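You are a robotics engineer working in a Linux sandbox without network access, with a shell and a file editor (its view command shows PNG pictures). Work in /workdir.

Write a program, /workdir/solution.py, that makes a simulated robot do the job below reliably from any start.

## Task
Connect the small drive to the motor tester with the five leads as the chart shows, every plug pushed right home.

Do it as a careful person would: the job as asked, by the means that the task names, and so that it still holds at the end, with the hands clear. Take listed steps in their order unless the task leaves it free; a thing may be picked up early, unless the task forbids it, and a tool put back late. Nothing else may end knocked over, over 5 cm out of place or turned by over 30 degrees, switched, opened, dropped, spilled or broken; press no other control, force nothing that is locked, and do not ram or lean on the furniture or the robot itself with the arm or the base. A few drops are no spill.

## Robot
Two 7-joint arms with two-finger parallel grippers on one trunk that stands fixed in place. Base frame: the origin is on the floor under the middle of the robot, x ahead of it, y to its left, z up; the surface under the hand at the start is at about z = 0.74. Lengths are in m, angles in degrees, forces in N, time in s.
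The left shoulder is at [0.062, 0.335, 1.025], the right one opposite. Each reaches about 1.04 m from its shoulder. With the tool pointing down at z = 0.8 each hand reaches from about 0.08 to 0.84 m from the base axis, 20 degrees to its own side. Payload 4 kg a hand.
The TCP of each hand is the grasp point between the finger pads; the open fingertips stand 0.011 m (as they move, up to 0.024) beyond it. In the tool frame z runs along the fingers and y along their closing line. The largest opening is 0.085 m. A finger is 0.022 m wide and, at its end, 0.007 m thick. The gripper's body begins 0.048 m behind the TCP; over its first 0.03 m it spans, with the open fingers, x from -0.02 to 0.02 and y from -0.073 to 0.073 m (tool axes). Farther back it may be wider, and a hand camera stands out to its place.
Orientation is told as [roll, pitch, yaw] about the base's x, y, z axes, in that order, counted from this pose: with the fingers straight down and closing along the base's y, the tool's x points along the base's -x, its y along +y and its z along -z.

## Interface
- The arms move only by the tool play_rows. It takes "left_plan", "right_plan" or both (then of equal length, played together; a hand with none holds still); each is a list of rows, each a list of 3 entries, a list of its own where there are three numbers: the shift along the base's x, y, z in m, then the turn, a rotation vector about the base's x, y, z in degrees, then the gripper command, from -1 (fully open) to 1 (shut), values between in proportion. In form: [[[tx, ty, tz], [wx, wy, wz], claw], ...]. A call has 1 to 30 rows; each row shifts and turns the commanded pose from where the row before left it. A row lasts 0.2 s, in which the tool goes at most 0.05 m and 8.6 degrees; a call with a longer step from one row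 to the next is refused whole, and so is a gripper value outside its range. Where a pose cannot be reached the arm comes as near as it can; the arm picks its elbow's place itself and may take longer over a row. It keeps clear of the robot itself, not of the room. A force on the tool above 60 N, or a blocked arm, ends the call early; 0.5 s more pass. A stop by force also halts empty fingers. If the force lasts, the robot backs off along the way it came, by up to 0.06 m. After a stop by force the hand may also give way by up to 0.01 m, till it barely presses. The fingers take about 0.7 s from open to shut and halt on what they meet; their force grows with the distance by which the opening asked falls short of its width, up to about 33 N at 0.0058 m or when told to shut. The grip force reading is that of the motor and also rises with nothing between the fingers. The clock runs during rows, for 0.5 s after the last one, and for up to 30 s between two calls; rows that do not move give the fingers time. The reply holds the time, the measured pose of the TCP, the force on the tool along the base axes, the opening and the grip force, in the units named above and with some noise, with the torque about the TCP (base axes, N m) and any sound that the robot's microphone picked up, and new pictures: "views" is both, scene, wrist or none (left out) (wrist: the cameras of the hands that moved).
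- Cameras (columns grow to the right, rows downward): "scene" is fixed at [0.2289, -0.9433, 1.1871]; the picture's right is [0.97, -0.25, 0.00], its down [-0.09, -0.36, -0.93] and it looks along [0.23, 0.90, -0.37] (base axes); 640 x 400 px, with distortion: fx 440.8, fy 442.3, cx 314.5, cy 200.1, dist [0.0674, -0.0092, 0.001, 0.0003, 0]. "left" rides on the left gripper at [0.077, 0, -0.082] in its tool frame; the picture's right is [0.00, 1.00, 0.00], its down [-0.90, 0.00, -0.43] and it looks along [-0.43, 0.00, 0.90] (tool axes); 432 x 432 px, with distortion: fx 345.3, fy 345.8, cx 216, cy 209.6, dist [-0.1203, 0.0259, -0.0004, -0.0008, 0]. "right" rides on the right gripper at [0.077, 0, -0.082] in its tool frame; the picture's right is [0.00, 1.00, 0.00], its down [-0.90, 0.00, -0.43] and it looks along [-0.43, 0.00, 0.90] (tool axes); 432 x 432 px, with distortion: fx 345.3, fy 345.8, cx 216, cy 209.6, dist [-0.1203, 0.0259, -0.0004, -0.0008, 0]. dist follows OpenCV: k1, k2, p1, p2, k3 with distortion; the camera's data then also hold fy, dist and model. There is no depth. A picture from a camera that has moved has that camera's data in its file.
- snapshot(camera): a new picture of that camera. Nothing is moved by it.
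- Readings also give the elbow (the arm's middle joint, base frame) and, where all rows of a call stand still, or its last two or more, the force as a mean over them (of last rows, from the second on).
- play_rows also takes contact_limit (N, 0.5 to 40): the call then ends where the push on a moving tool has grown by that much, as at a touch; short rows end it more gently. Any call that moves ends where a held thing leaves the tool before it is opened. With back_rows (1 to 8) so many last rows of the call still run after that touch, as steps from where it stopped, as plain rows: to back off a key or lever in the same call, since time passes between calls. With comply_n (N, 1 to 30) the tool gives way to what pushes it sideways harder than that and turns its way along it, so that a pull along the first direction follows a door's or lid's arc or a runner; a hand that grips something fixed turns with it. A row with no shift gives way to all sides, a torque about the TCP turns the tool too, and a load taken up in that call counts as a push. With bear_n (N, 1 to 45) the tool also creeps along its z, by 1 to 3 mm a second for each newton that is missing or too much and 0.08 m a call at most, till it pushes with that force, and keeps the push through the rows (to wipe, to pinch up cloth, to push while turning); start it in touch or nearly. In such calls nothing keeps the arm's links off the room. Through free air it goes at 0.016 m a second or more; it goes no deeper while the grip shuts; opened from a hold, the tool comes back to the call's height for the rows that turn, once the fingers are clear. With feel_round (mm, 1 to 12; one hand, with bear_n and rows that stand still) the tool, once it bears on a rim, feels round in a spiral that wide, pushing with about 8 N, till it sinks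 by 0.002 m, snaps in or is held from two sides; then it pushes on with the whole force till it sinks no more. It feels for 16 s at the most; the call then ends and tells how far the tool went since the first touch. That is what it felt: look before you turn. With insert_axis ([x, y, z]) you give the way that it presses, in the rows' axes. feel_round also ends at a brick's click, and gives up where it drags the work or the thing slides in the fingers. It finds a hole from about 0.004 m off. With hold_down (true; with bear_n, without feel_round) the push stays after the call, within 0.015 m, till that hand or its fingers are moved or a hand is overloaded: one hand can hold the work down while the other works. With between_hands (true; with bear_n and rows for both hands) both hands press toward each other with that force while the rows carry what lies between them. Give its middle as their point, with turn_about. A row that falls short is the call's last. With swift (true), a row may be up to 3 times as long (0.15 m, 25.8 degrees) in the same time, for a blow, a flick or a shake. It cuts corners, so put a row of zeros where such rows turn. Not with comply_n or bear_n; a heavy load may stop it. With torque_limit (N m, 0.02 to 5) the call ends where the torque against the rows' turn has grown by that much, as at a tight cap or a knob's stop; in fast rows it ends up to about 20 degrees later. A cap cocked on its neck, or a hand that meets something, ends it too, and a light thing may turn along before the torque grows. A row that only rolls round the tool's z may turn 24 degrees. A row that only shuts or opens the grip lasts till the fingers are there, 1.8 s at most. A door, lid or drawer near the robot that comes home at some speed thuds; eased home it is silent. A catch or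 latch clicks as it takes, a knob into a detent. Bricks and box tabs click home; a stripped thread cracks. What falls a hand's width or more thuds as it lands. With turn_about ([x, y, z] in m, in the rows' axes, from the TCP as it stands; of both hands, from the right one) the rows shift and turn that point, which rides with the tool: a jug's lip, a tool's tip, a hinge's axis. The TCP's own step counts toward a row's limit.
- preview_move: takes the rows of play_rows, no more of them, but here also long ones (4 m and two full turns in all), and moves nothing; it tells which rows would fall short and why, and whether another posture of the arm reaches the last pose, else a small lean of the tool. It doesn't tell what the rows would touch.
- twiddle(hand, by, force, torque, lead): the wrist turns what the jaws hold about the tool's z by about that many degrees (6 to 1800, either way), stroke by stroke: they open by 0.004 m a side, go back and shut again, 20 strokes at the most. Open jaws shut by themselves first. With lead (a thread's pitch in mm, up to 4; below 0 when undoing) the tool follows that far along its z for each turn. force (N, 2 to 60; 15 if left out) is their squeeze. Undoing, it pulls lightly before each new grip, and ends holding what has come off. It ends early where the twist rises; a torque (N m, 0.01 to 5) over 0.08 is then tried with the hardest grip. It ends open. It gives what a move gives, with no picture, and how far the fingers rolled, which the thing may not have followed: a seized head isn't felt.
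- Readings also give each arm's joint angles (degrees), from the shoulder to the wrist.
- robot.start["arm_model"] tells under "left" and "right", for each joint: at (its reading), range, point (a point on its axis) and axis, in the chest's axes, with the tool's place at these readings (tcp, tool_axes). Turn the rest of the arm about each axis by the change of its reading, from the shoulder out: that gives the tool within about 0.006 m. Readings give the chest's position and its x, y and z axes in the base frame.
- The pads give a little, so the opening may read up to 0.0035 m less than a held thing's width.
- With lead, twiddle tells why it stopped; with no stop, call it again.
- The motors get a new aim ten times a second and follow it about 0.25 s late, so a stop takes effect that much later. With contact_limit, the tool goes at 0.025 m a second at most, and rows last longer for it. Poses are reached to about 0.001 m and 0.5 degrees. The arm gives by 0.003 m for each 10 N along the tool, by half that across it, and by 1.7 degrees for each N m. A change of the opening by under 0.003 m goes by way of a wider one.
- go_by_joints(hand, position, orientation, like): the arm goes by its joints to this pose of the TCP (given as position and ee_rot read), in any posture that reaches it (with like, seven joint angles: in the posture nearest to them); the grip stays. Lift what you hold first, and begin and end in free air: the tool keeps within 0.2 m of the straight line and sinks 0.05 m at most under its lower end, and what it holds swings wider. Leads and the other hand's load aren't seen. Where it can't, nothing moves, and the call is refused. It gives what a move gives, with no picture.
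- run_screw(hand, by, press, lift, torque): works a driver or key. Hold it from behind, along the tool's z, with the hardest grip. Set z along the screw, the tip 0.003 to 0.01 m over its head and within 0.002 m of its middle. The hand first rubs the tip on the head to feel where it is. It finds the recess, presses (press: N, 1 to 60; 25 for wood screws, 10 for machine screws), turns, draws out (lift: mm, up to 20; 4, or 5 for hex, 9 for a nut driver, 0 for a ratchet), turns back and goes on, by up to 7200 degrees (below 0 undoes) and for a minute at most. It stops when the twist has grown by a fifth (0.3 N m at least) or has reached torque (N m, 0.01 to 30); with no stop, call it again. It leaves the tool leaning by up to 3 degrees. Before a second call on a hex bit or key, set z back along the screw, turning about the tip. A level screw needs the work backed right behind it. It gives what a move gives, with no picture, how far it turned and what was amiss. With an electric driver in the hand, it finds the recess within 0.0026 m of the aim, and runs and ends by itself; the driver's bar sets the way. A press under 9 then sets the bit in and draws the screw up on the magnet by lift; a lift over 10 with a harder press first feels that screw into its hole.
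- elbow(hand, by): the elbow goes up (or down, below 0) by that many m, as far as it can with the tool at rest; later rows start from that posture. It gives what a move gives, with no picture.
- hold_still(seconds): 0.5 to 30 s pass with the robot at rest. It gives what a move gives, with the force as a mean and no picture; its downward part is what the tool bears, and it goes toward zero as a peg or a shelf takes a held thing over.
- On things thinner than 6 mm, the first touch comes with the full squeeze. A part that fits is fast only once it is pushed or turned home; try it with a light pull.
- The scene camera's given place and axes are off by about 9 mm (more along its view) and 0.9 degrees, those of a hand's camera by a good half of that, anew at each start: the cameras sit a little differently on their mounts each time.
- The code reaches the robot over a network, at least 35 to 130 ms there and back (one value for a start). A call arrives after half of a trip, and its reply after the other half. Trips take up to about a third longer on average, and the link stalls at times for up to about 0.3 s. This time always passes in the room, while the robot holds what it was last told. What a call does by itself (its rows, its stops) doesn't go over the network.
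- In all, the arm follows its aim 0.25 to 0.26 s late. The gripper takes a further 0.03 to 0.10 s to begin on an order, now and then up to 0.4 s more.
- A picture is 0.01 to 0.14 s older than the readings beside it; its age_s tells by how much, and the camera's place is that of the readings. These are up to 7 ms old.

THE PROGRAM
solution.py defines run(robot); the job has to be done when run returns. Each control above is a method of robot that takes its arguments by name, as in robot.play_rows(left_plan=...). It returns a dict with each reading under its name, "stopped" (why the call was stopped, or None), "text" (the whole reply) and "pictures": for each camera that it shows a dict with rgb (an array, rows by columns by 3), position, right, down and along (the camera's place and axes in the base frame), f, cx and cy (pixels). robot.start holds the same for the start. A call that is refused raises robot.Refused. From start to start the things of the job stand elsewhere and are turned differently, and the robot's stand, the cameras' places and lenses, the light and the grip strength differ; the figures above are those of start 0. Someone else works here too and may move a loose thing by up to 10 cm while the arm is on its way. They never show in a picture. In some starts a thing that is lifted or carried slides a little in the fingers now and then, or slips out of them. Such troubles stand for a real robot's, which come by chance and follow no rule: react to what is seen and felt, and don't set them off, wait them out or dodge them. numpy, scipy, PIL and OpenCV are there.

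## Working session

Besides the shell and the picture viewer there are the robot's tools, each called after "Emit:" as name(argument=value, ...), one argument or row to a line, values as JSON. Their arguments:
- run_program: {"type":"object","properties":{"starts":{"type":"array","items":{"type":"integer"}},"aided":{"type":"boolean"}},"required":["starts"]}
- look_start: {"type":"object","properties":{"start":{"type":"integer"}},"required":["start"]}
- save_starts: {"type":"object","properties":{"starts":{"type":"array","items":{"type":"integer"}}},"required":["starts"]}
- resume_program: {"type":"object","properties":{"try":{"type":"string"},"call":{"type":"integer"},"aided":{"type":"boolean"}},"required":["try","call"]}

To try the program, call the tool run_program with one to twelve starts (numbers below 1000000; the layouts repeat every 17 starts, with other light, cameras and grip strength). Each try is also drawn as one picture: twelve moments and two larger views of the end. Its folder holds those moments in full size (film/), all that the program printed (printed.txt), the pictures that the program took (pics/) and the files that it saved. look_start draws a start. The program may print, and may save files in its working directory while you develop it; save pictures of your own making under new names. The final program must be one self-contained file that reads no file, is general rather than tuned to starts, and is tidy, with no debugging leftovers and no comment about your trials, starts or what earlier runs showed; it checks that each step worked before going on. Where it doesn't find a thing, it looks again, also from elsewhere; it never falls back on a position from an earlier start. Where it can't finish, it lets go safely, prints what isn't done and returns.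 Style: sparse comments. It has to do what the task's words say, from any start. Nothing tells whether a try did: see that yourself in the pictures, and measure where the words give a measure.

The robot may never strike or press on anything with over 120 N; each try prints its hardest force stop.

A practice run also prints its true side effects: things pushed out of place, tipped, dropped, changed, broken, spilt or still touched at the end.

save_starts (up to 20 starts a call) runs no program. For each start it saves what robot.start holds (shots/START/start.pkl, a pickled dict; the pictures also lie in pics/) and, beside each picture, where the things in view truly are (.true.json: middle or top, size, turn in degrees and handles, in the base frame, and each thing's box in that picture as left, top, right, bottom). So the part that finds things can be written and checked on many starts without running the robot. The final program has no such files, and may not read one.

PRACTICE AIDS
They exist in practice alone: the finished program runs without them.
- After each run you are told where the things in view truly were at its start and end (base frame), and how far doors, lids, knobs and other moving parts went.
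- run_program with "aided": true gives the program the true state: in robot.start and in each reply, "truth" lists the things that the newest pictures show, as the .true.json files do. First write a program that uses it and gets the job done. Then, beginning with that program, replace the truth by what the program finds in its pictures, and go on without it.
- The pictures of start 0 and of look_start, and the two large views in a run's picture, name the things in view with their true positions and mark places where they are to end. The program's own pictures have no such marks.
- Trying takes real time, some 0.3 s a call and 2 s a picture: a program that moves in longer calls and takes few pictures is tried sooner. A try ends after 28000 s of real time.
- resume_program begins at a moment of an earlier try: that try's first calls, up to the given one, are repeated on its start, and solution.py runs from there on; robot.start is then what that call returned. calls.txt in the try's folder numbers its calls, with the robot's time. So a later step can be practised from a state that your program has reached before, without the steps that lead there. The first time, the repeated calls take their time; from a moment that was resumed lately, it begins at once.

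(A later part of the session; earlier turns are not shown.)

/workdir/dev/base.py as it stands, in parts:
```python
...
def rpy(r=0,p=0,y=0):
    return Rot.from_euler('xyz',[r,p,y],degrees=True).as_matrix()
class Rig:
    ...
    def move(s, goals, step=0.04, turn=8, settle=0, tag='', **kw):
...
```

View /tmp/a.png

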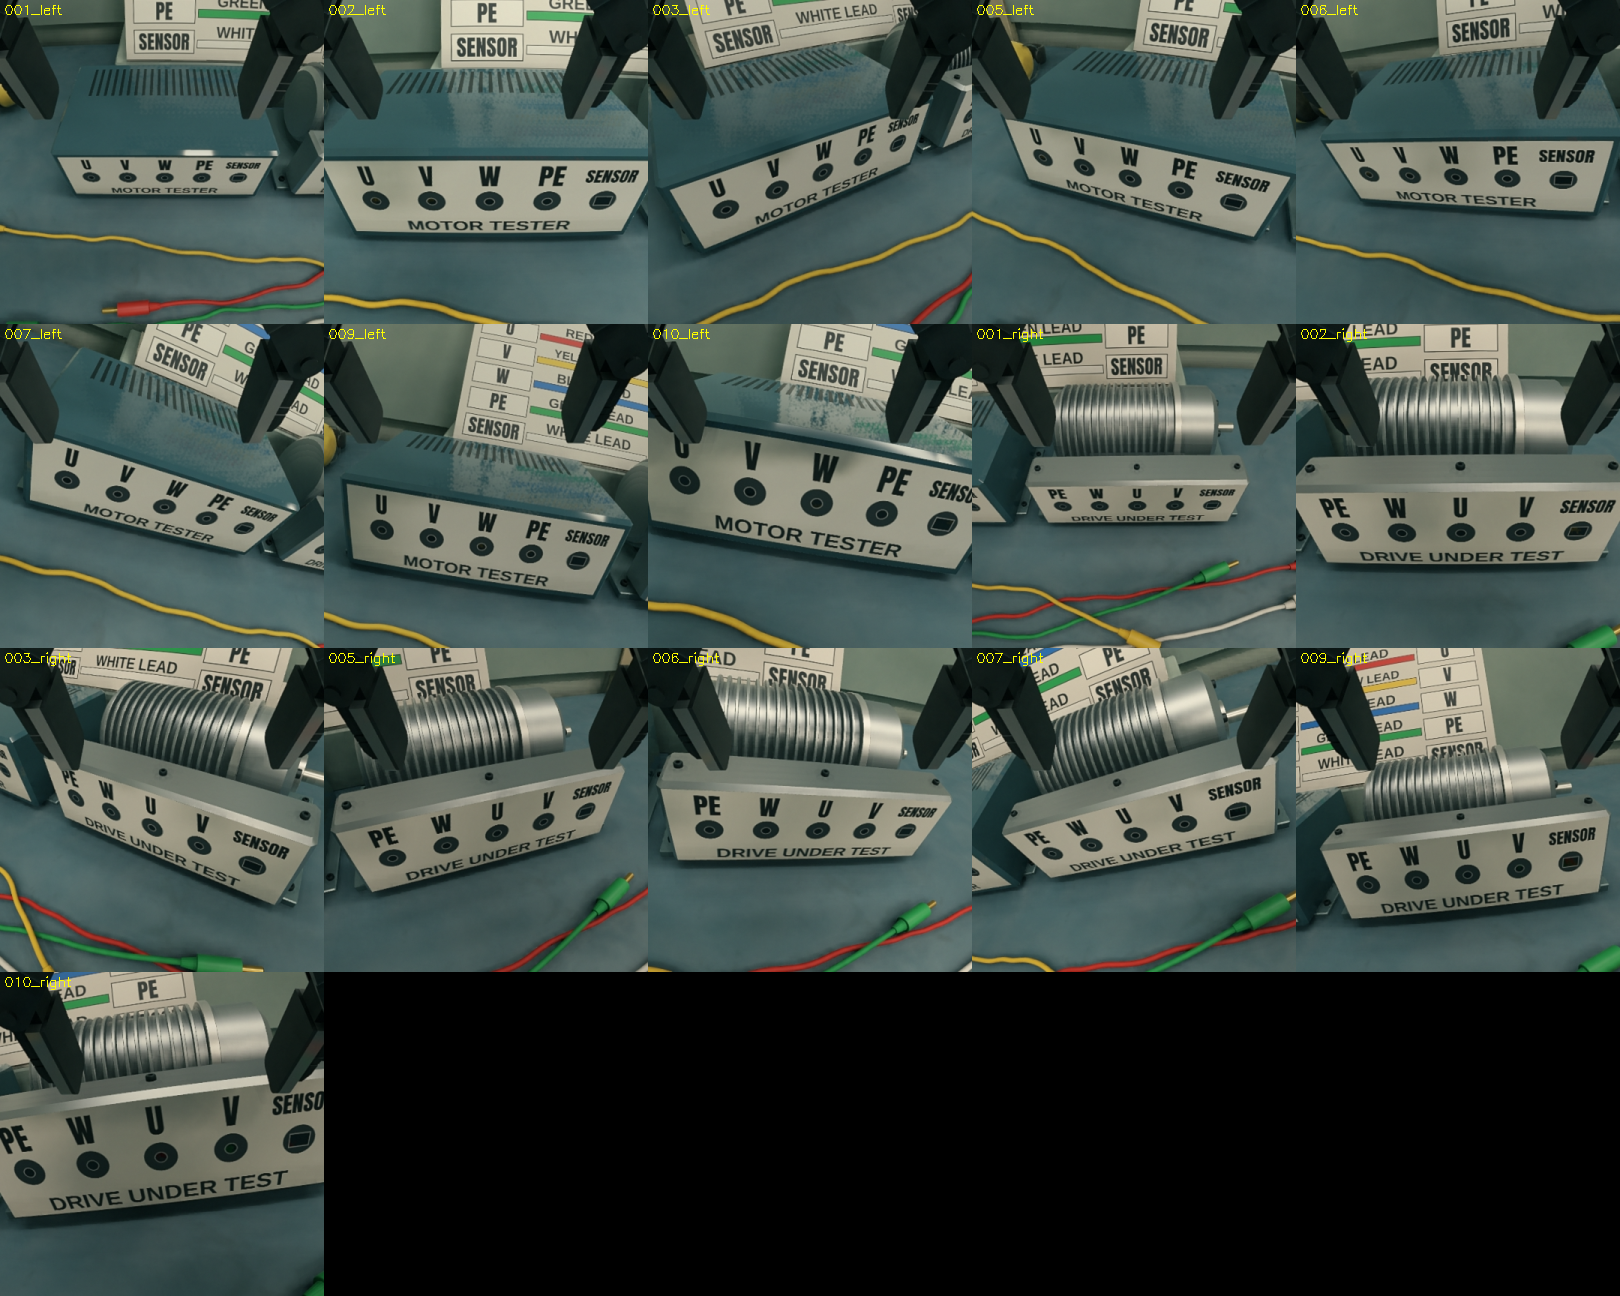

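```bash
cd /workdir; cat > dev/ba0.py <<'E'
import pickle, numpy as np, cv2, glob, itertools
from scipy.spatial.transform import Rotation as Rot
from scipy.optimize import least_squares
np.set_printoptions(precision=4,suppress=True,linewidth=150)
def discs(pic):
    g=cv2.cvtColor(pic['rgb'],cv2.COLOR_RGB2GRAY).astype(np.float32)
    bg=cv2.morphologyEx(cv2.GaussianBlur(g,(0,0),1),cv2.MORPH_CLOSE,np.ones((61,61)))
    m=(g<0.62*bg).astype(np.uint8)
    cs,_=cv2.findContours(m,cv2.RETR_LIST,cv2.CHAIN_APPROX_NONE)
    K=np.array([[pic['f'],0,pic['cx']],[0,pic['fy'],pic['cy']],[0,0,1]])
    out=[]
    for c in cs:
        if len(c)<30: continue
        if cv2.contourArea(c,True)>0: continue
        e=cv2.fitEllipse(c); a=np.radians(e[2]); Q=np.array([[np.cos(a),np.sin(a)],[-np.sin(a),np.cos(a)]])
        q=(c[:,0]-e[0])@Q.T/(np.array(e[1])/2); err=np.abs(np.linalg.norm(q,axis=1)-1)*min(e[1])/2
        if err.max()<1.0 and min(e[1])>9: out.append((e[0][0],e[0][1],max(e[1])))
    return sorted(out,reverse=True)
def proj(pic,x,P):
    R=np.array([pic['right'],pic['down'],pic['along']]).T
    U,_,V=np.linalg.svd(R);R=U@V
    c=pic['position']+R@x[:3]; R=R@Rot.from_rotvec(x[3:6]).as_matrix()
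    q=(P-c)@R; a=q[:,0]/q[:,2]; b=q[:,1]/q[:,2]; r=a*a+b*b
    k1,k2,p1,p2,_=pic['dist']; k1=k1+x[9]
    s=1+k1*r+k2*r*r
    return np.c_[(a*s+2*p1*a*b+p2*(r+2*a*a))*pic['f']*(1+x[6])+pic['cx']+x[7],(b*s+p1*(r+2*b*b)+2*p2*a*b)*pic['fy']*(1+x[6])+pic['cy']+x[8]]
from scipy.ndimage import map_coordinates
def refine(pic,x,C,u,rad=0.0095):
    g=cv2.cvtColor(pic['rgb'],cv2.COLOR_RGB2GRAY).astype(float)
    an=np.linspace(0,2*np.pi,48,endpoint=False); rs=np.linspace(rad-0.0018,rad+0.0025,44)
    d=np.c_[np.cos(an),np.sin(an)]
    pts=C+(d[:,None,0]*rs)[...,None]*u+(d[:,None,1]*rs)[...,None]*np.array([0,0,1.])
    uv=proj(pic,x,pts.reshape(-1,3)); v=map_coordinates(g,[uv[:,1],uv[:,0]],order=1).reshape(48,-1)
    lo=np.median(v[:,:4]); hi=v[:,-6:].mean(1); th=(lo+hi)/2
    i=np.array([np.where(v[k]<th[k])[0][-1] if (v[k,:-1]<th[k]).any() and v[k,-1]>th[k] else 0 for k in range(48)])
    k=np.arange(48); r=rs[i]+(th-v[k,i])/(v[k,i+1]-v[k,i]+1e-9)*(rs[1]-rs[0])
    ok=i>0
    e=d[ok]*r[ok,None]
    s=least_squares(lambda p:(np.linalg.norm(e-p[:2],axis=1)-p[2])*1e3,[0,0,rad],loss='cauchy',f_scale=0.15,x_scale=1e-3)
    return proj(pic,x,(C+s.x[0]*u+[0,0,s.x[1]])[None])[0],s.x[2]
for h,P0 in (('left',[0.58,0.06,0.79]),('right',[0.585,-0.255,0.79])):
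    obs=[]
    for f in sorted(glob.glob('runs/003_start0/r*.pkl')):
        d=pickle.load(open(f,'rb')); pic=d['pictures'][h]; ds=discs(pic)
        if len(ds)==5: obs.append([pic,np.array(ds)[:,:2]])
        else: print(f,len(ds))
    for intr in (0,0,0,1,1):
        def res(z):
            x=z[:10].copy()
            if not intr: x[6:]=0
            P=z[10:].reshape(5,3)
            return np.concatenate([(proj(p,x,P)-o).ravel() for p,o in obs])
        z=np.r_[np.zeros(10),(np.array(P0)+np.outer([2,1,0,-1,-2],[0,.04,0])).ravel()]
        s=least_squares(res,z,x_scale='jac' if intr else 1)
        P=s.x[10:].reshape(5,3); x=s.x[:10]
        print(h,intr,'rms',s.fun.std(),'t',x[:3],'r',np.degrees(x[3:6]),x[6:]); print('per view',np.sqrt((s.fun.reshape(len(obs),-1)**2).mean(1)))
        u=P[0]-P[4]; u/=np.linalg.norm(u)
        rr=[]
        for o in obs:
            a=[refine(o[0],x,c,u) for c in P]; o[1]=np.array([b[0] for b in a]); rr.append(np.mean([b[1] for b in a]))
        print(P.mean(0),P[:,2],np.linalg.norm(np.diff(P,axis=0),axis=1),np.degrees(np.arctan2(-u[0],u[1])),np.mean(rr))
    pickle.dump((x,P),open(f'dev/cal0_{h}.pkl','wb'))
E
python3 dev/ba0.py
```

```text
runs/003_start0/r001.pkl 6
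runs/003_start0/r002.pkl 8
runs/003_start0/r003.pkl 7
runs/003_start0/r004.pkl 7
runs/003_start0/r005.pkl 9
runs/003_start0/r006.pkl 8
runs/003_start0/r007.pkl 9
runs/003_start0/r008.pkl 8
runs/003_start0/r010.pkl 6
left 0 rms 2.06404988929832e-06 t [-0.0024  0.0034 -0.0456] r [-0.2298  0.0766  0.0781] [0. 0. 0. 0.]
per view [0.]
[0.5831 0.0599 0.7814] [0.7595 0.7963 0.7709 0.7774 0.8028] [0.0371 0.0396 0.0443 0.1166] -1.2032697665847905 0.010438411434677086
left 0 rms 2.707288345404844e-06 t [-0.002   0.0033 -0.0457] r [-0.2289  0.0774  0.0759] [-0.  0.  0.  0.]
per view [0.]
[0.5831 0.0598 0.7814] [0.7594 0.7963 0.7714 0.7773 0.8025] [0.0372 0.0403 0.0438 0.1155] -1.2335144762016412 0.010907742819549834
left 0 rms 3.1233069660117275e-06 t [-0.0016  0.0031 -0.0459] r [-0.2275  0.0803  0.0719] [-0.  0.  0.  0.]
per view [0.]
[0.5832 0.0598 0.7814] [0.7593 0.7962 0.7716 0.7775 0.8022] [0.037  0.0404 0.0438 0.1147] -1.4834597047883331 0.010639486591517117
left 1 rms 2.2803234204226166e-08 t [-0.0006  0.0002 -0.0173] r [-0.5126  0.4249  1.3977] [-0.0936  0.0457 -1.3071 -0.1898]
per view [0.]
[0.5824 0.0589 0.784 ] [0.7585 0.7983 0.7697 0.7773 0.8162] [0.04   0.0428 0.0452 0.1255] -3.849430705170768 0.010611587640292372
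left 1 rms 3.0801753498081284e-08 t [-0.0006  0.0002 -0.0171] r [-0.5092  0.4315  1.3604] [-0.0925  0.003  -1.3031 -0.1856]
per view [0.]
[0.5823 0.0588 0.7841] [0.7587 0.7981 0.7698 0.7776 0.8161] [0.0395 0.0426 0.0455 0.1254] -4.064506485974286 0.010673949527308777
runs/003_start0/r001.pkl 6
runs/003_start0/r002.pkl 8
runs/003_start0/r003.pkl 8
runs/003_start0/r004.pkl 8
runs/003_start0/r005.pkl 6
runs/003_start0/r006.pkl 7
runs/003_start0/r007.pkl 7
runs/003_start0/r008.pkl 6
runs/003_start0/r009.pkl 4
runs/003_start0/r010.pkl 6/workdir/dev/ba0.py:16: RuntimeWarning: divide by zero encountered in divide
  q=(c[:,0]-e[0])@Q.T/(np.array(e[1])/2); err=np.abs(np.linalg.norm(q,axis=1)-1)*min(e[1])/2
/workdir/dev/ba0.py:16: RuntimeWarning: invalid value encountered in multiply
  q=(c[:,0]-e[0])@Q.T/(np.array(e[1])/2); err=np.abs(np.linalg.norm(q,axis=1)-1)*min(e[1])/2
/workdir/dev/ba0.py:16: RuntimeWarning: invalid value encountered in divide
  q=(c[:,0]-e[0])@Q.T/(np.array(e[1])/2); err=np.abs(np.linalg.norm(q,axis=1)-1)*min(e[1])/2
Traceback (most recent call last):
  File "/workdir/dev/ba0.py", line 54, in <module>
    s=least_squares(res,z,x_scale='jac' if intr else 1)
  File "/workdir/dev/ba0.py", line 52, in res
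    return np.concatenate([(proj(p,x,P)-o).ravel() for p,o in obs])
           ~~~~~~~~~~~~~~^^^^^^^^^^^^^^^^^^^^^^^^^^^^^^^^^^^^^^^^^^
ValueError: need at least one array to concatenate
```

```bash
cd /workdir; python3 - <<'E'
s=open('dev/ba0.py').read()
s=s.replace("ds=discs(pic)\n","""ds=discs(pic)
        ex=proj(pic,np.zeros(10),np.array(P0)+np.outer([2,1,0,-1,-2],[0,.04,0])-[0,0,0.003])
        ds=[min(ds,key=lambda q:np.hypot(q[0]-e[0],q[1]-e[1])) for e in ex if min(np.hypot(q[0]-e[0],q[1]-e[1]) for q in ds)<25]
""").replace("if len(c)<30: continue","if len(c)<30 or cv2.contourArea(c)<50: continue")
open('dev/ba0.py','w').write(s)
E
python3 dev/ba0.py
```

```text
runs/003_start0/r002.pkl 3
runs/003_start0/r004.pkl 3
runs/003_start0/r005.pkl 3
runs/003_start0/r006.pkl 3
runs/003_start0/r007.pkl 4
runs/003_start0/r008.pkl 2
runs/003_start0/r009.pkl 2
runs/003_start0/r010.pkl 4
left 0 rms 0.012430562664538226 t [ 1.1123 -1.4953 -8.0522] r [-7.2616 -9.3082 -7.5249] [ 0.  0. -0.  0.]
per view [0.0128 0.012 ]
[ 0.5186 -0.3221 -0.1922] [-2.0803 -0.5648  0.5666  1.4439 -0.3265] [2.3535 1.7618 1.3772 3.4929] -4.333925678319089 0.02950049786898944
left 0 rms 0.3409037689705625 t [  152.9177  -198.2088 -1088.6347] r [-7.4174 -9.549  -7.5391] [ 0.  0. -0.  0.]
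per view [0.3375 0.3442]
[  -2.1113  -51.0901 -130.3472] [-375.9104 -174.5475  -60.2513   93.0438 -134.0706] [310.3982 221.0961 209.3963 450.5878] -5.314908087889876 0.0095
left 0 rms 7.424114836180538e-05 t [  20.3319  -26.4657 -143.5516] r [-7.4405 -9.6163 -7.4687] [-0. -0.  0. -0.]
per view [0.0001 0.0001]
[  0.2269  -6.8203 -16.8615] [-49.3046 -22.6973  -7.5965  12.6708 -17.3801] [41.0433 29.2508 27.7006 59.6677] -5.370165695453732 0.00948304221102065
left 1 rms 8.15204401113996e-10 t [ 0.0098 -0.0021  0.0161] r [  0.8576   0.5102 -15.0211] [ -0.0549   8.0643 -27.0763  -0.8601]
per view [0. 0.]
[0.5946 0.0487 0.7914] [0.802  0.811  0.8034 0.8277 0.7131] [0.0499 0.0554 0.0437 0.2082] 31.6225077117484 0.01066762500907302
left 1 rms 6.895833268018751e-10 t [-0.0095 -0.      0.1217] r [-14.106   -5.8218 -25.4086] [ -0.1437 -83.3641  34.7558  -0.1734]
per view [0. 0.]
[0.5685 0.0634 0.8106] [0.837  0.8349 0.8158 0.8129 0.7523] [0.0263 0.0398 0.0311 0.1072] 51.46812941636125 0.010521236449498261
runs/003_start0/r001.pkl 4
runs/003_start0/r002.pkl 1
runs/003_start0/r003.pkl 3
runs/003_start0/r004.pkl 0
runs/003_start0/r005.pkl 2
runs/003_start0/r006.pkl 2
runs/003_start0/r007.pkl 3
runs/003_start0/r008.pkl 1
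runs/003_start0/r009.pkl 0
runs/003_start0/r010.pkl 1Traceback (most recent call last):
  File "/workdir/dev/ba0.py", line 56, in <module>
    s=least_squares(res,z,x_scale='jac' if intr else 1)
    return func(*args, **kwargs)
    vector_fun = VectorFunction(
        fun_wrapped,
    ...<6 lines>...
        workers=workers
    )
    self._update_fun()
    ~~~~~~~~~~~~~~~~^^
    self.f = self.fun_wrapped(xp_copy(self.x))
             ~~~~~~~~~~~~~~~~^^^^^^^^^^^^^^^^^
    return np.atleast_1d(self.fun(x))
                         ~~~~~~~~^^^
    return self.f(x, *self.args, **self.kwargs)
           ~~~~~~^^^^^^^^^^^^^^^^^^^^^^^^^^^^^^
  File "/workdir/dev/ba0.py", line 54, in res
    return np.concatenate([(proj(p,x,P)-o).ravel() for p,o in obs])
           ~~~~~~~~~~~~~~^^^^^^^^^^^^^^^^^^^^^^^^^^^^^^^^^^^^^^^^^^
ValueError: need at least one array to concatenate
```

```bash
cd /workdir; python3 - <<'E'
s=open('dev/ba0.py').read()
a=s.index("        ex=proj(pic"); b=s.index("        if len(ds)==5")
s=s[:a]+"        ds=row(pic,ds)\n"+s[b:]
s=s.replace("for h,P0 in","""def row(pic,ds):
    ds=np.array(ds)
    K=np.array([[pic['f'],0,pic['cx']],[0,pic['fy'],pic['cy']],[0,0,1]])
    n=cv2.undistortPoints(ds[:,None,:2].copy(),K,pic['dist'])[:,0]
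    r=np.c_[n,np.ones(len(n))]@np.array([pic['right'],pic['down'],pic['along']])
    P=pic['position']+r*((0.79-pic['position'][2])/r[:,2])[:,None]
    best=(0.003,[])
    for i,j in itertools.combinations(range(len(P)),2):
        D=np.linalg.norm(np.linspace(P[i],P[j],5)[:,None]-P,axis=2)
        if D.min(1).max()<best[0] and len(set(D.argmin(1)))==5: best=(D.min(1).max(),ds[D.argmin(1)])
    return best[1]
for h,P0 in""").replace("err.max()<1.0","err.max()<1.3")
open('dev/ba0.py','w').write(s)
E
python3 dev/ba0.py
```

```text
runs/003_start0/r009.pkl 0
left 0 rms 0.3264558611372776 t [-0.0069  0.0001 -0.0007] r [-0.392   0.2036  0.0336] [ -9.6167   5.7986 -11.7934   1.6598]
per view [0.0869 0.2824 0.1359 0.295  0.0999 0.1748 0.7949 0.0957 0.2913]
[0.5609 0.0502 0.7971] [0.7972 0.7971 0.797  0.7971 0.797 ] [0.0451 0.0451 0.0451 0.045 ] -0.07982562064739088 0.009676963903606369
left 0 rms 413.7961804506494 t [  235370.02    1458907.3339 -3026635.3881] r [ 39.3809 -16.5626  16.7596] [-0.0039 -0.0083 -0.0086 -0.006 ]
per view [186.5737 163.3444 298.782  199.5936 332.8501 394.0975 397.5153 592.5259 759.1492]
[-812583.7071  117893.905  2615201.5925] [2779061.9312 2771279.0849 2727936.0051 2503048.5692 2294682.372 ] [ 495987.0953  922209.0789 1055820.7836  823790.8615] 152.3821370942963 0.0095
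left 0 rms 3.4393958624467627 t [  71.6692  431.2683 -906.1042] r [ 39.2702 -16.6481  16.7773] [-1575.4432  3581.8027 -1547.4465   939.8141]
per view [3.5046 2.5678 2.7541 2.9957 5.6173 2.6367 2.7133 4.3767 2.4507]
[-246.3359   35.0268  778.1208] [827.4136 824.7132 811.8337 744.5825 682.0609] [151.0737 275.3005 314.6437 248.1479] 152.34878094223222 0.0095
left 1 rms 1446265523.591755 t [-4.5698 -3.7298 -3.9513] r [-34.8611  26.6435   4.6251] [1.6974e+03 1.3545e+09 3.6813e+09 7.8858e+04]
per view [9.5697e+08 1.6763e+09 1.0606e+09 1.1492e+09 2.4601e+09 2.0877e+09 8.9289e+08 9.1809e+08 7.7653e+08]
[ 1.8097 -1.2797 -2.9307] [-2.6513 -3.9071 -3.7034 -2.8266 -1.5652] [2.2541 2.5986 2.4037 2.6664] -5.343122446117882 0.0095
left 1 rms 39741.41214371038 t [-4.5695 -3.7296 -3.9511] r [-34.8611  26.643    4.6251] [4.4869e+03 1.3545e+09 3.6814e+09 2.9841e+04]
per view [40816.2293 26977.1909 62501.281  48769.0343 37405.4585 41642.6275 29479.4363 21694.1945 32602.9957]
[ 1.8097 -1.2797 -2.9305] [-2.6511 -3.9069 -3.7032 -2.8264 -1.565 ] [2.254  2.5985 2.4036 2.6663] -5.344242002157589 0.0095
runs/003_start0/r009.pkl 0
right 0 rms 0.214057505360519 t [0.0045 0.0025 0.0011] r [-0.198   0.6981  0.2819] [ 23.1728 -11.1894 -13.3135  30.0562]
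per view [0.1219 0.2044 0.2115 0.0864 0.4748 0.1175 0.0699 0.2349 0.0652]
[ 0.56   -0.2501  0.7971] [0.797  0.797  0.7971 0.7972 0.7973] [0.0449 0.0449 0.0449 0.0449] 0.072298744091702 0.009491302385101435
right 0 rms 6839.236553404014 t [ 0.46   -0.3009  0.6044] r [-11.5218  39.2843  -8.7822] [-0.2944 -2.0635  2.2054 -3.3959]
per view [ 4170.7397 15393.8493  6950.7489  6411.2573  7215.4825  4791.9921  2176.7502  2356.5873  2118.4887]
[0.8153 0.2655 0.3458] [0.3503 0.3552 0.332  0.353  0.3384] [0.0741 0.0832 0.0767 0.0705] 40.094553542231864 1.2331390228926615
right 0 rms 16648.501667157867 t [ 0.2988 -2.4396 -3.2833] r [-30.9279  -0.7128   0.133 ] [-0.0055 -0.0021 -0.0024 -0.0034]
per view [ 1019.2105  7786.2223 20374.0608 24815.2488 14532.4745 26328.4615 15286.1182 10707.72   12784.9968]
[-3.5947  0.2053  0.5616] [0.6007 0.5947 0.4273 0.5947 0.5904] [0.1285 0.2366 0.238  0.1423] 177.50847586079738 0.0095
right 1 rms 20396.556093296203 t [0.9834 0.0573 0.708 ] r [-30.5751 -66.9819  27.0866] [   266.1407 -53046.0683  56947.6319    -34.1131]
per view [24403.7728 22565.3608 15668.6903 16081.6236 13423.6682 11012.4714  8964.0083 27288.9601 31761.5997]
[ 1.107  -0.257   0.6503] [0.6858 0.6714 0.6538 0.6315 0.6088] [0.0575 0.0461 0.0372 0.0379] -116.53621217011157 0.0095
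right 1 rms 11162.292043800926 t [-0.4525 -1.4926  0.6026] r [-76.1887  19.2642  18.239 ] [    -1.0468 -18013.8053 -10001.718    -940.7341]
per view [17285.1206  9355.1426  8813.6348 12091.8739  9880.9834  9211.5174 11022.0736 13400.3332  5257.5937]
[-0.0013 -0.5662  0.0591] [-0.0783  0.0026  0.0895  0.1405  0.141 ] [0.2417 0.2611 0.1862 0.172 ] -166.1176128639013 0.0095
```

```bash
cd /workdir; sed -i 's/P=s.x\[10:\].reshape(5,3); x=s.x\[:10\]/P=s.x[10:].reshape(5,3); x=s.x[:10]; x[6:]*=intr/' dev/ba0.py; python3 dev/ba0.py
```

```text
runs/003_start0/r009.pkl 0
left 0 rms 0.3264558611372776 t [-0.0069  0.0001 -0.0007] r [-0.392   0.2036  0.0336] [-0.  0. -0.  0.]
per view [0.0869 0.2824 0.1359 0.295  0.0999 0.1748 0.7949 0.0957 0.2913]
[0.5609 0.0502 0.7971] [0.7972 0.7971 0.797  0.7971 0.797 ] [0.0451 0.0451 0.0451 0.045 ] -0.07982562064739088 0.010697304775590461
left 0 rms 0.28019117643015323 t [-0.007   0.0004 -0.0007] r [-0.3187  0.2164  0.0391] [ 0.  0.  0. -0.]
per view [0.0465 0.2562 0.1093 0.2639 0.0547 0.1077 0.6908 0.1007 0.235 ]
[0.5606 0.0502 0.7971] [0.7971 0.7971 0.797  0.797  0.7971] [0.0451 0.0451 0.0451 0.045 ] -0.10594053593254829 0.010703297946397532
left 0 rms 0.28370886887904856 t [-0.007   0.0004 -0.0007] r [-0.3186  0.2189  0.0392] [-0.  0.  0. -0.]
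per view [0.0494 0.2572 0.1123 0.2663 0.0608 0.1125 0.6998 0.0978 0.2381]
[0.5606 0.0502 0.7971] [0.7971 0.7971 0.797  0.797  0.7971] [0.0451 0.0451 0.0451 0.045 ] -0.10438314300924356 0.010702484868179162
left 1 rms 0.28250185621603974 t [-0.007   0.0004 -0.0003] r [-0.4384  0.3644  0.0486] [-0.002   0.8712  0.6708 -0.0004]
per view [0.0509 0.2592 0.1065 0.2681 0.059  0.1036 0.6978 0.079  0.2408]
[0.5606 0.0502 0.7971] [0.7971 0.7971 0.797  0.797  0.7971] [0.0451 0.0451 0.0451 0.045 ] -0.0838496988943385 0.010704181568039105
left 1 rms 0.2823543932831475 t [-0.007   0.0004 -0.0003] r [-0.4703  0.3873  0.0508] [-0.0023  1.0072  0.8543 -0.0008]
per view [0.0492 0.259  0.1058 0.2681 0.0591 0.1028 0.6976 0.0796 0.2407]
[0.5606 0.0502 0.7971] [0.7971 0.7971 0.797  0.797  0.797 ] [0.0451 0.0451 0.045  0.045 ] -0.07961464330911684 0.01070467939759656
runs/003_start0/r009.pkl 0
right 0 rms 0.214057505360519 t [0.0045 0.0025 0.0011] r [-0.198   0.6981  0.2819] [ 0. -0. -0.  0.]
per view [0.1219 0.2044 0.2115 0.0864 0.4748 0.1175 0.0699 0.2349 0.0652]
[ 0.56   -0.2501  0.7971] [0.797  0.797  0.7971 0.7972 0.7973] [0.0449 0.0449 0.0449 0.0449] 0.072298744091702 0.010691456612739849
right 0 rms 0.18013432982728186 t [0.0046 0.0028 0.0012] r [-0.1093  0.6913  0.282 ] [ 0. -0. -0.  0.]
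per view [0.0699 0.181  0.1676 0.07   0.3935 0.0836 0.0601 0.2226 0.0803]
[ 0.5598 -0.25    0.797 ] [0.7969 0.797  0.797  0.7971 0.7972] [0.0448 0.0449 0.0449 0.0448] 0.05943461625806395 0.010697098379840883
right 0 rms 0.18059621183513908 t [0.0046 0.0028 0.0011] r [-0.1081  0.6917  0.2828] [-0.  0. -0. -0.]
per view [0.0667 0.1896 0.1692 0.0752 0.3902 0.0854 0.0615 0.2241 0.073 ]
[ 0.5597 -0.25    0.797 ] [0.7969 0.797  0.797  0.7971 0.7972] [0.0449 0.0449 0.0449 0.0448] 0.05219292365891423 0.010697048766451387
right 1 rms 0.17507231756668518 t [0.0046 0.0029 0.001 ] r [-0.0741  0.5374  0.2699] [-0.0016 -0.9245 -0.1392  0.0065]
per view [0.0855 0.1832 0.1618 0.061  0.3912 0.0941 0.0748 0.19   0.038 ]
[ 0.5597 -0.25    0.7971] [0.7969 0.797  0.797  0.7972 0.7973] [0.0448 0.0449 0.0449 0.0449] 0.0315092573515403 0.010701085589367996
right 1 rms 0.1733579599057264 t [0.0046 0.0029 0.001 ] r [-0.0841  0.5188  0.2667] [-0.0018 -1.0368 -0.0689  0.0072]
per view [0.0831 0.1807 0.1597 0.0609 0.3885 0.0931 0.0758 0.1869 0.0373]
[ 0.5597 -0.25    0.7971] [0.7969 0.797  0.797  0.7972 0.7973] [0.0448 0.0449 0.0449 0.0449] 0.02918395283037167 0.010702088274799406
```

```bash
cd /workdir; cat > dev/rect0.py <<'E'
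import pickle, numpy as np, cv2
src=open('dev/ba0.py').read(); exec(src[:src.index('for h,P0 in')])
def rect(pic,x,o,u,v,w,h,res):
    a,b=np.meshgrid((np.arange(w)-w/2)*res,(np.arange(h)-h/2)*res)
    P=np.array(o)+a[...,None]*np.array(u)+b[...,None]*np.array(v)
    uv=proj(pic,x,P.reshape(-1,3)).reshape(h,w,2).astype(np.float32)
    im=cv2.remap(pic['rgb'],uv[...,0],uv[...,1],cv2.INTER_CUBIC)[...,::-1].copy()
    st=0.005 if res<0.00015 else 0.01
    for k in range(-30,30):
        c=int(w/2+k*st/res); cv2.line(im,(c,0),(c,12),(0,255,255)); cv2.putText(im,str(round(k*st*1000)),(c-8,24),0,0.35,(0,255,255))
        c=int(h/2+k*st/res); cv2.line(im,(0,c),(12,c),(0,255,255)); cv2.putText(im,str(round(k*st*1000)),(14,c+3),0,0.35,(0,255,255))
    return im
xl,_=pickle.load(open('dev/cal0_left.pkl','rb')); xr,_=pickle.load(open('dev/cal0_right.pkl','rb'))
d=pickle.load(open('runs/002_start0/r005.pkl','rb'))['pictures']
def ax(y): a=np.radians(y+90); return [np.cos(a),np.sin(a),0],[np.sin(a),-np.cos(a),0]
ims=[rect(d['left'],xl,[0.42,0.087,0.7475],*ax(6),1100,360,1e-4),rect(d['left'],xl,[0.368,0.104,0.7475],*ax(9),1100,360,1e-4)]
d=pickle.load(open('runs/003_start0/r010.pkl','rb'))['pictures']
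ims+=[rect(d['left'],xl,[0.56,0.05,0.797],[0,-1,0],[0,0,-1],1100,460,3e-4),rect(d['right'],xr,[0.56,-0.25,0.797],[0,-1,0],[0,0,-1],1100,460,3e-4)]
cv2.imwrite('/tmp/a.png',np.vstack(ims))
E
python3 dev/rect0.py
```

```text
(no output)
```

View /tmp/a.png

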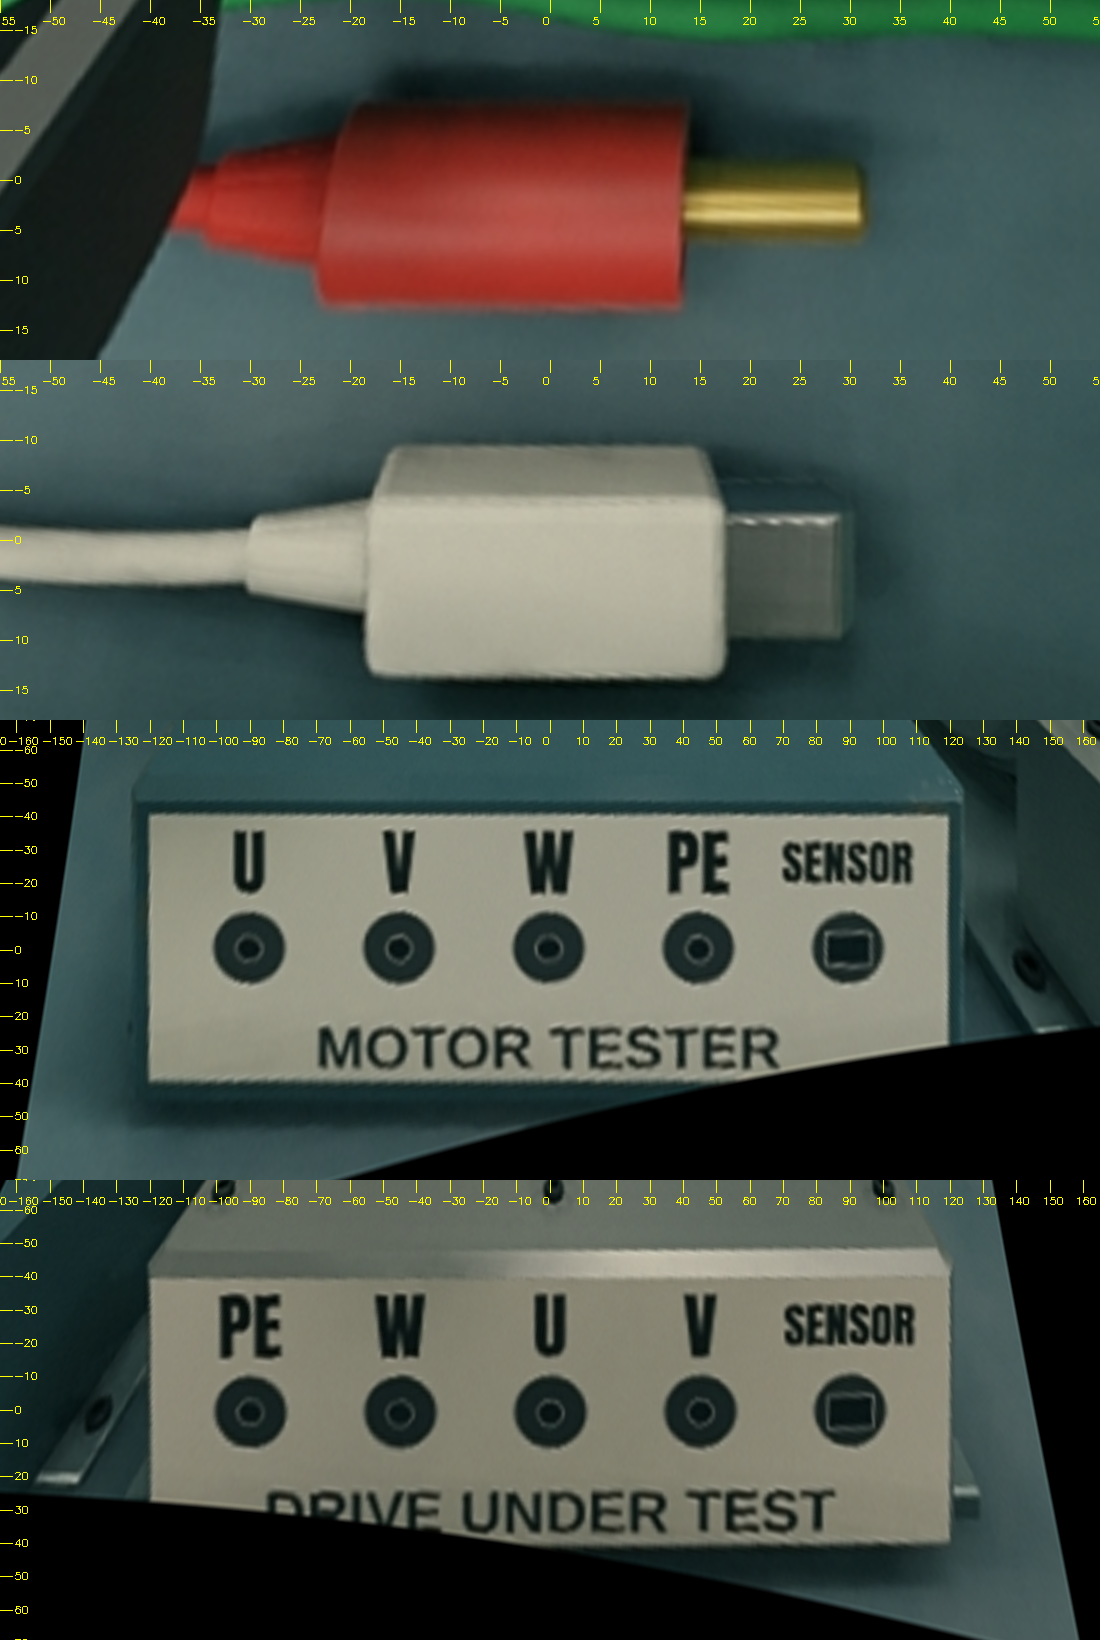

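```bash
cd /workdir; cat > dev/e3.py <<'E'
def cl(w): return 1-2*w/0.085
def run(robot):
    g=Rig(robot)
    I=rpy()
    g.move({'right':([0.42,-0.42,1.0],I,None)})
    def one(h,c,yaw,sock,back,pin):
        a=np.radians(yaw); d=np.array([np.cos(a),np.sin(a),0]); R=rpy(0,0,yaw)
        p=np.array(c)-back*d; p[2]=0.7655
        g.move({h:(p+[0,0,0.06],R,cl(0.035))},views='wrist',settle=2,tag='hover')
        g.move({h:(p,R,None)},step=0.02,views='wrist',settle=2,tag='down')
        g.move({h:(p,R,1)},views='wrist',settle=2,tag='close')
        p[2]=0.87
        g.move({h:(p,R,1)},step=0.02,tag='lift')
        s=np.array(sock)+[-0.017-pin-0.006,0,0.018]
        g.move({h:(s+[-0.01,0,0.05],I,1)},step=0.02,turn=6,views='both',settle=2,tag='carry')
        g.move({h:(s,I,1)},step=0.02,views='wrist',settle=3,tag='pre')
        print([t for t in g.r['truth'] if 'plug' in t['name'] and t['centre'][2]>0.77])
        f0=g.r[h+'_contact_force'][0]
        for k in range(14):
            s[0]+=0.003 if k else 0.005
            g.move({h:(s,I,1)},settle=3,tag='push')
            if g.r[h+'_contact_force'][0]<-28: break
        g.move({h:(s,I,1)},settle=3,tag='in',views='wrist')
        s[0]-=0.003
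        g.move({h:(s,I,1)},settle=1,tag='relax')
        g.move({h:(s,I,cl(0.03))},settle=1,tag='open')
        g.move({h:(s+[0,0,0.07],I,None)},step=0.02,settle=1,tag='up',views='both')
        print([t for t in g.r['truth'] if 'plug' in t['name']])
    one('left',[0.511,0.294,0.747],85,[0.56,0.095,0.797],0.003,0.018)
    one('left',[0.368,0.104,0.747],99,[0.56,-0.04,0.797],0.0005,0.013)
E
cat dev/base.py dev/e3.py > solution.py
```

```text
(no output)
```

Emit:
run_program(
  starts=[0],
  aided=true,
)

```text
start 0: the program ran to its end; ended at 78 s after 46 calls; force stops 0; side effects: none; picture: runs/004_start0/film.png
truly, at the start (base frame, m): blue lead middle [0.313, 0.021, 0.743]; blue plug middle [0.313, 0.303, 0.747], turned 0.0 degrees; blue plug middle [0.314, -0.261, 0.747], turned -180.0 degrees; white lead middle [0.408, -0.173, 0.743]; white plug middle [0.368, 0.104, 0.747], turned 9.0 degrees; white plug middle [0.456, -0.448, 0.747], turned -169.0 degrees; red lead middle [0.46, -0.193, 0.743]; red plug middle [0.42, 0.087, 0.747], turned 6.0 degrees; red plug middle [0.501, -0.472, 0.747], turned -173.0 degrees; green lead middle [0.427, -0.073, 0.743]; green plug middle [0.394, 0.206, 0.747], turned 4.0 degrees; green plug middle [0.495, -0.346, 0.748], turned -159.0 degrees; yellow lead middle [0.482, 0.014, 0.744]; yellow plug middle [0.511, 0.294, 0.747], turned -5.0 degrees; yellow plug middle [0.416, -0.258, 0.752], turned 156.0 degrees; wiring chart middle [0.843, -0.1, 0.963], turned -90.0 degrees
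truly, at the end (base frame, m): blue lead middle [0.313, 0.021, 0.743]; blue plug middle [0.313, 0.303, 0.747], turned 0.0 degrees; blue plug middle [0.314, -0.261, 0.747], turned -180.0 degrees; white lead middle [0.413, -0.192, 0.754]; white plug middle [0.544, -0.04, 0.796], turned -90.0 degrees; white plug middle [0.454, -0.447, 0.747], turned -167.0 degrees; red lead middle [0.46, -0.193, 0.743]; red plug middle [0.42, 0.087, 0.747], turned 6.0 degrees; red plug middle [0.501, -0.472, 0.747], turned -173.0 degrees; green lead middle [0.427, -0.073, 0.743]; green plug middle [0.394, 0.206, 0.747], turned 4.0 degrees; green plug middle [0.495, -0.346, 0.748], turned -159.0 degrees; yellow lead middle [0.488, -0.054, 0.752]; yellow plug middle [0.546, 0.095, 0.796], turned -90.0 degrees; yellow plug middle [0.433, -0.3, 0.747], turned -173.0 degrees; wiring chart middle [0.843, -0.1, 0.963], turned -90.0 degrees
0.0401, 0.8133] [0.3, 0.7, 0.0] [-29.8, 6.0, 7.2] [0.17, 0.39, 0.06] 0.0169 33.0 [28.0, 55.6, -20.3, 64.7, 18.4, 63.4, 131.6]
    TEXT ["left joints allow a turn about the tool's z of: [50.0, -350.0]"]
--- 44 relax t=74.6 real=1.3 stopped=None
    left goal [ 0.559 -0.04   0.815] [0.5443, -0.0401, 0.8133] [0.3, 0.6, 0.0] [-23.9, 5.1, 2.7] [-0.01, 0.22, 0.05] 0.0169 32.7 [28.0, 55.5, -20.3, 64.8, 18.4, 63.3, 131.5]
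    TEXT ["left joints allow a turn about the tool's z of: [60.0, -350.0]"]
--- 45 open t=76.6 real=1.5 stopped=None
    left goal [ 0.559 -0.04   0.815] [0.5444, -0.0399, 0.8135] [0.2, 0.6, 0.0] [0.9, 0.8, 0.6] [0.0, -0.01, 0.0] 0.0298 0.0 [27.9, 55.4, -20.4, 65.0, 18.5, 63.3, 131.4]
    TEXT ["left joints allow a turn about the tool's z of: [60.0, -350.0]"]
--- 46 up t=78.4 real=2.8 stopped=None
    left goal [ 0.559 -0.04   0.885] [0.5602, -0.0387, 0.8851] [0.1, 0.1, 0.0] [-0.2, 0.3, -1.5] [0.03, 0.01, -0.01] 0.0298 0.0 [27.3, 52.3, -21.6, 57.4, 17.7, 73.2, 133.8]
    TEXT ["left joints allow a turn about the tool's z of: [50.0, -340.0]"]
[{'name': 'blue plug', 'centre': [0.313, 0.303, 0.747], 'size': [0.015, 0.015, 0.064], 'yaw': 0.0, 'tilt': 90, 'foot_top_z': [0.74, 0.755]}, {'name': 'blue plug', 'centre': [0.314, -0.261, 0.747], 'size': [0.015, 0.015, 0.064], 'yaw': -180.0, 'tilt': 90, 'foot_top_z': [0.74, 0.755]}, {'name': 'white plug', 'centre': [0.544, -0.04, 0.796], 'size': [0.017, 0.015, 0.059], 'yaw': -90.0, 'tilt': 90, 'foot_top_z': [0.788, 0.804]}, {'name': 'white plug', 'centre': [0.454, -0.447, 0.747], 'size': [0.017, 0.015, 0.059], 'yaw': -167.0, 'tilt': 90, 'foot_top_z': [0.74, 0.755]}, {'name': 'red plug', 'centre': [0.42, 0.087, 0.747], 'size': [0.015, 0.015, 0.064], 'yaw': 6.0, 'tilt': 90, 'foot_top_z': [0.74, 0.755]}, {'name': 'red plug', 'centre': [0.501, -0.472, 0.747], 'size': [0.015, 0.015, 0.064], 'yaw': -173.0, 'tilt': 90, 'foot_top_z': [0.74, 0.755]}, {'name': 'green plug', 'centre': [0.394, 0.206, 0.747], 'size': [0.015, 0.015, 0.064], 'yaw': 4.0, 'tilt': 90, 'foot_top_z': [0.74, 0.755]}, {'name': 'green plug', 'centre': [0.495, -0.346, 0.748], 'size': [0.015, 0.015, 0.064], 'yaw': -159.0, 'tilt': 88, 'foot_top_z': [0.739, 0.757]}, {'name':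 'yellow plug', 'centre': [0.546, 0.095, 0.796], 'size': [0.015, 0.015, 0.064], 'yaw': -90.0, 'tilt': 89, 'foot_top_z': [0.788, 0.804]}, {'name': 'yellow plug', 'centre': [0.433, -0.3, 0.747], 'size': [0.015, 0.015, 0.064], 'yaw': -173.0, 'tilt': 90, 'foot_top_z': [0.737, 0.758]}]
```

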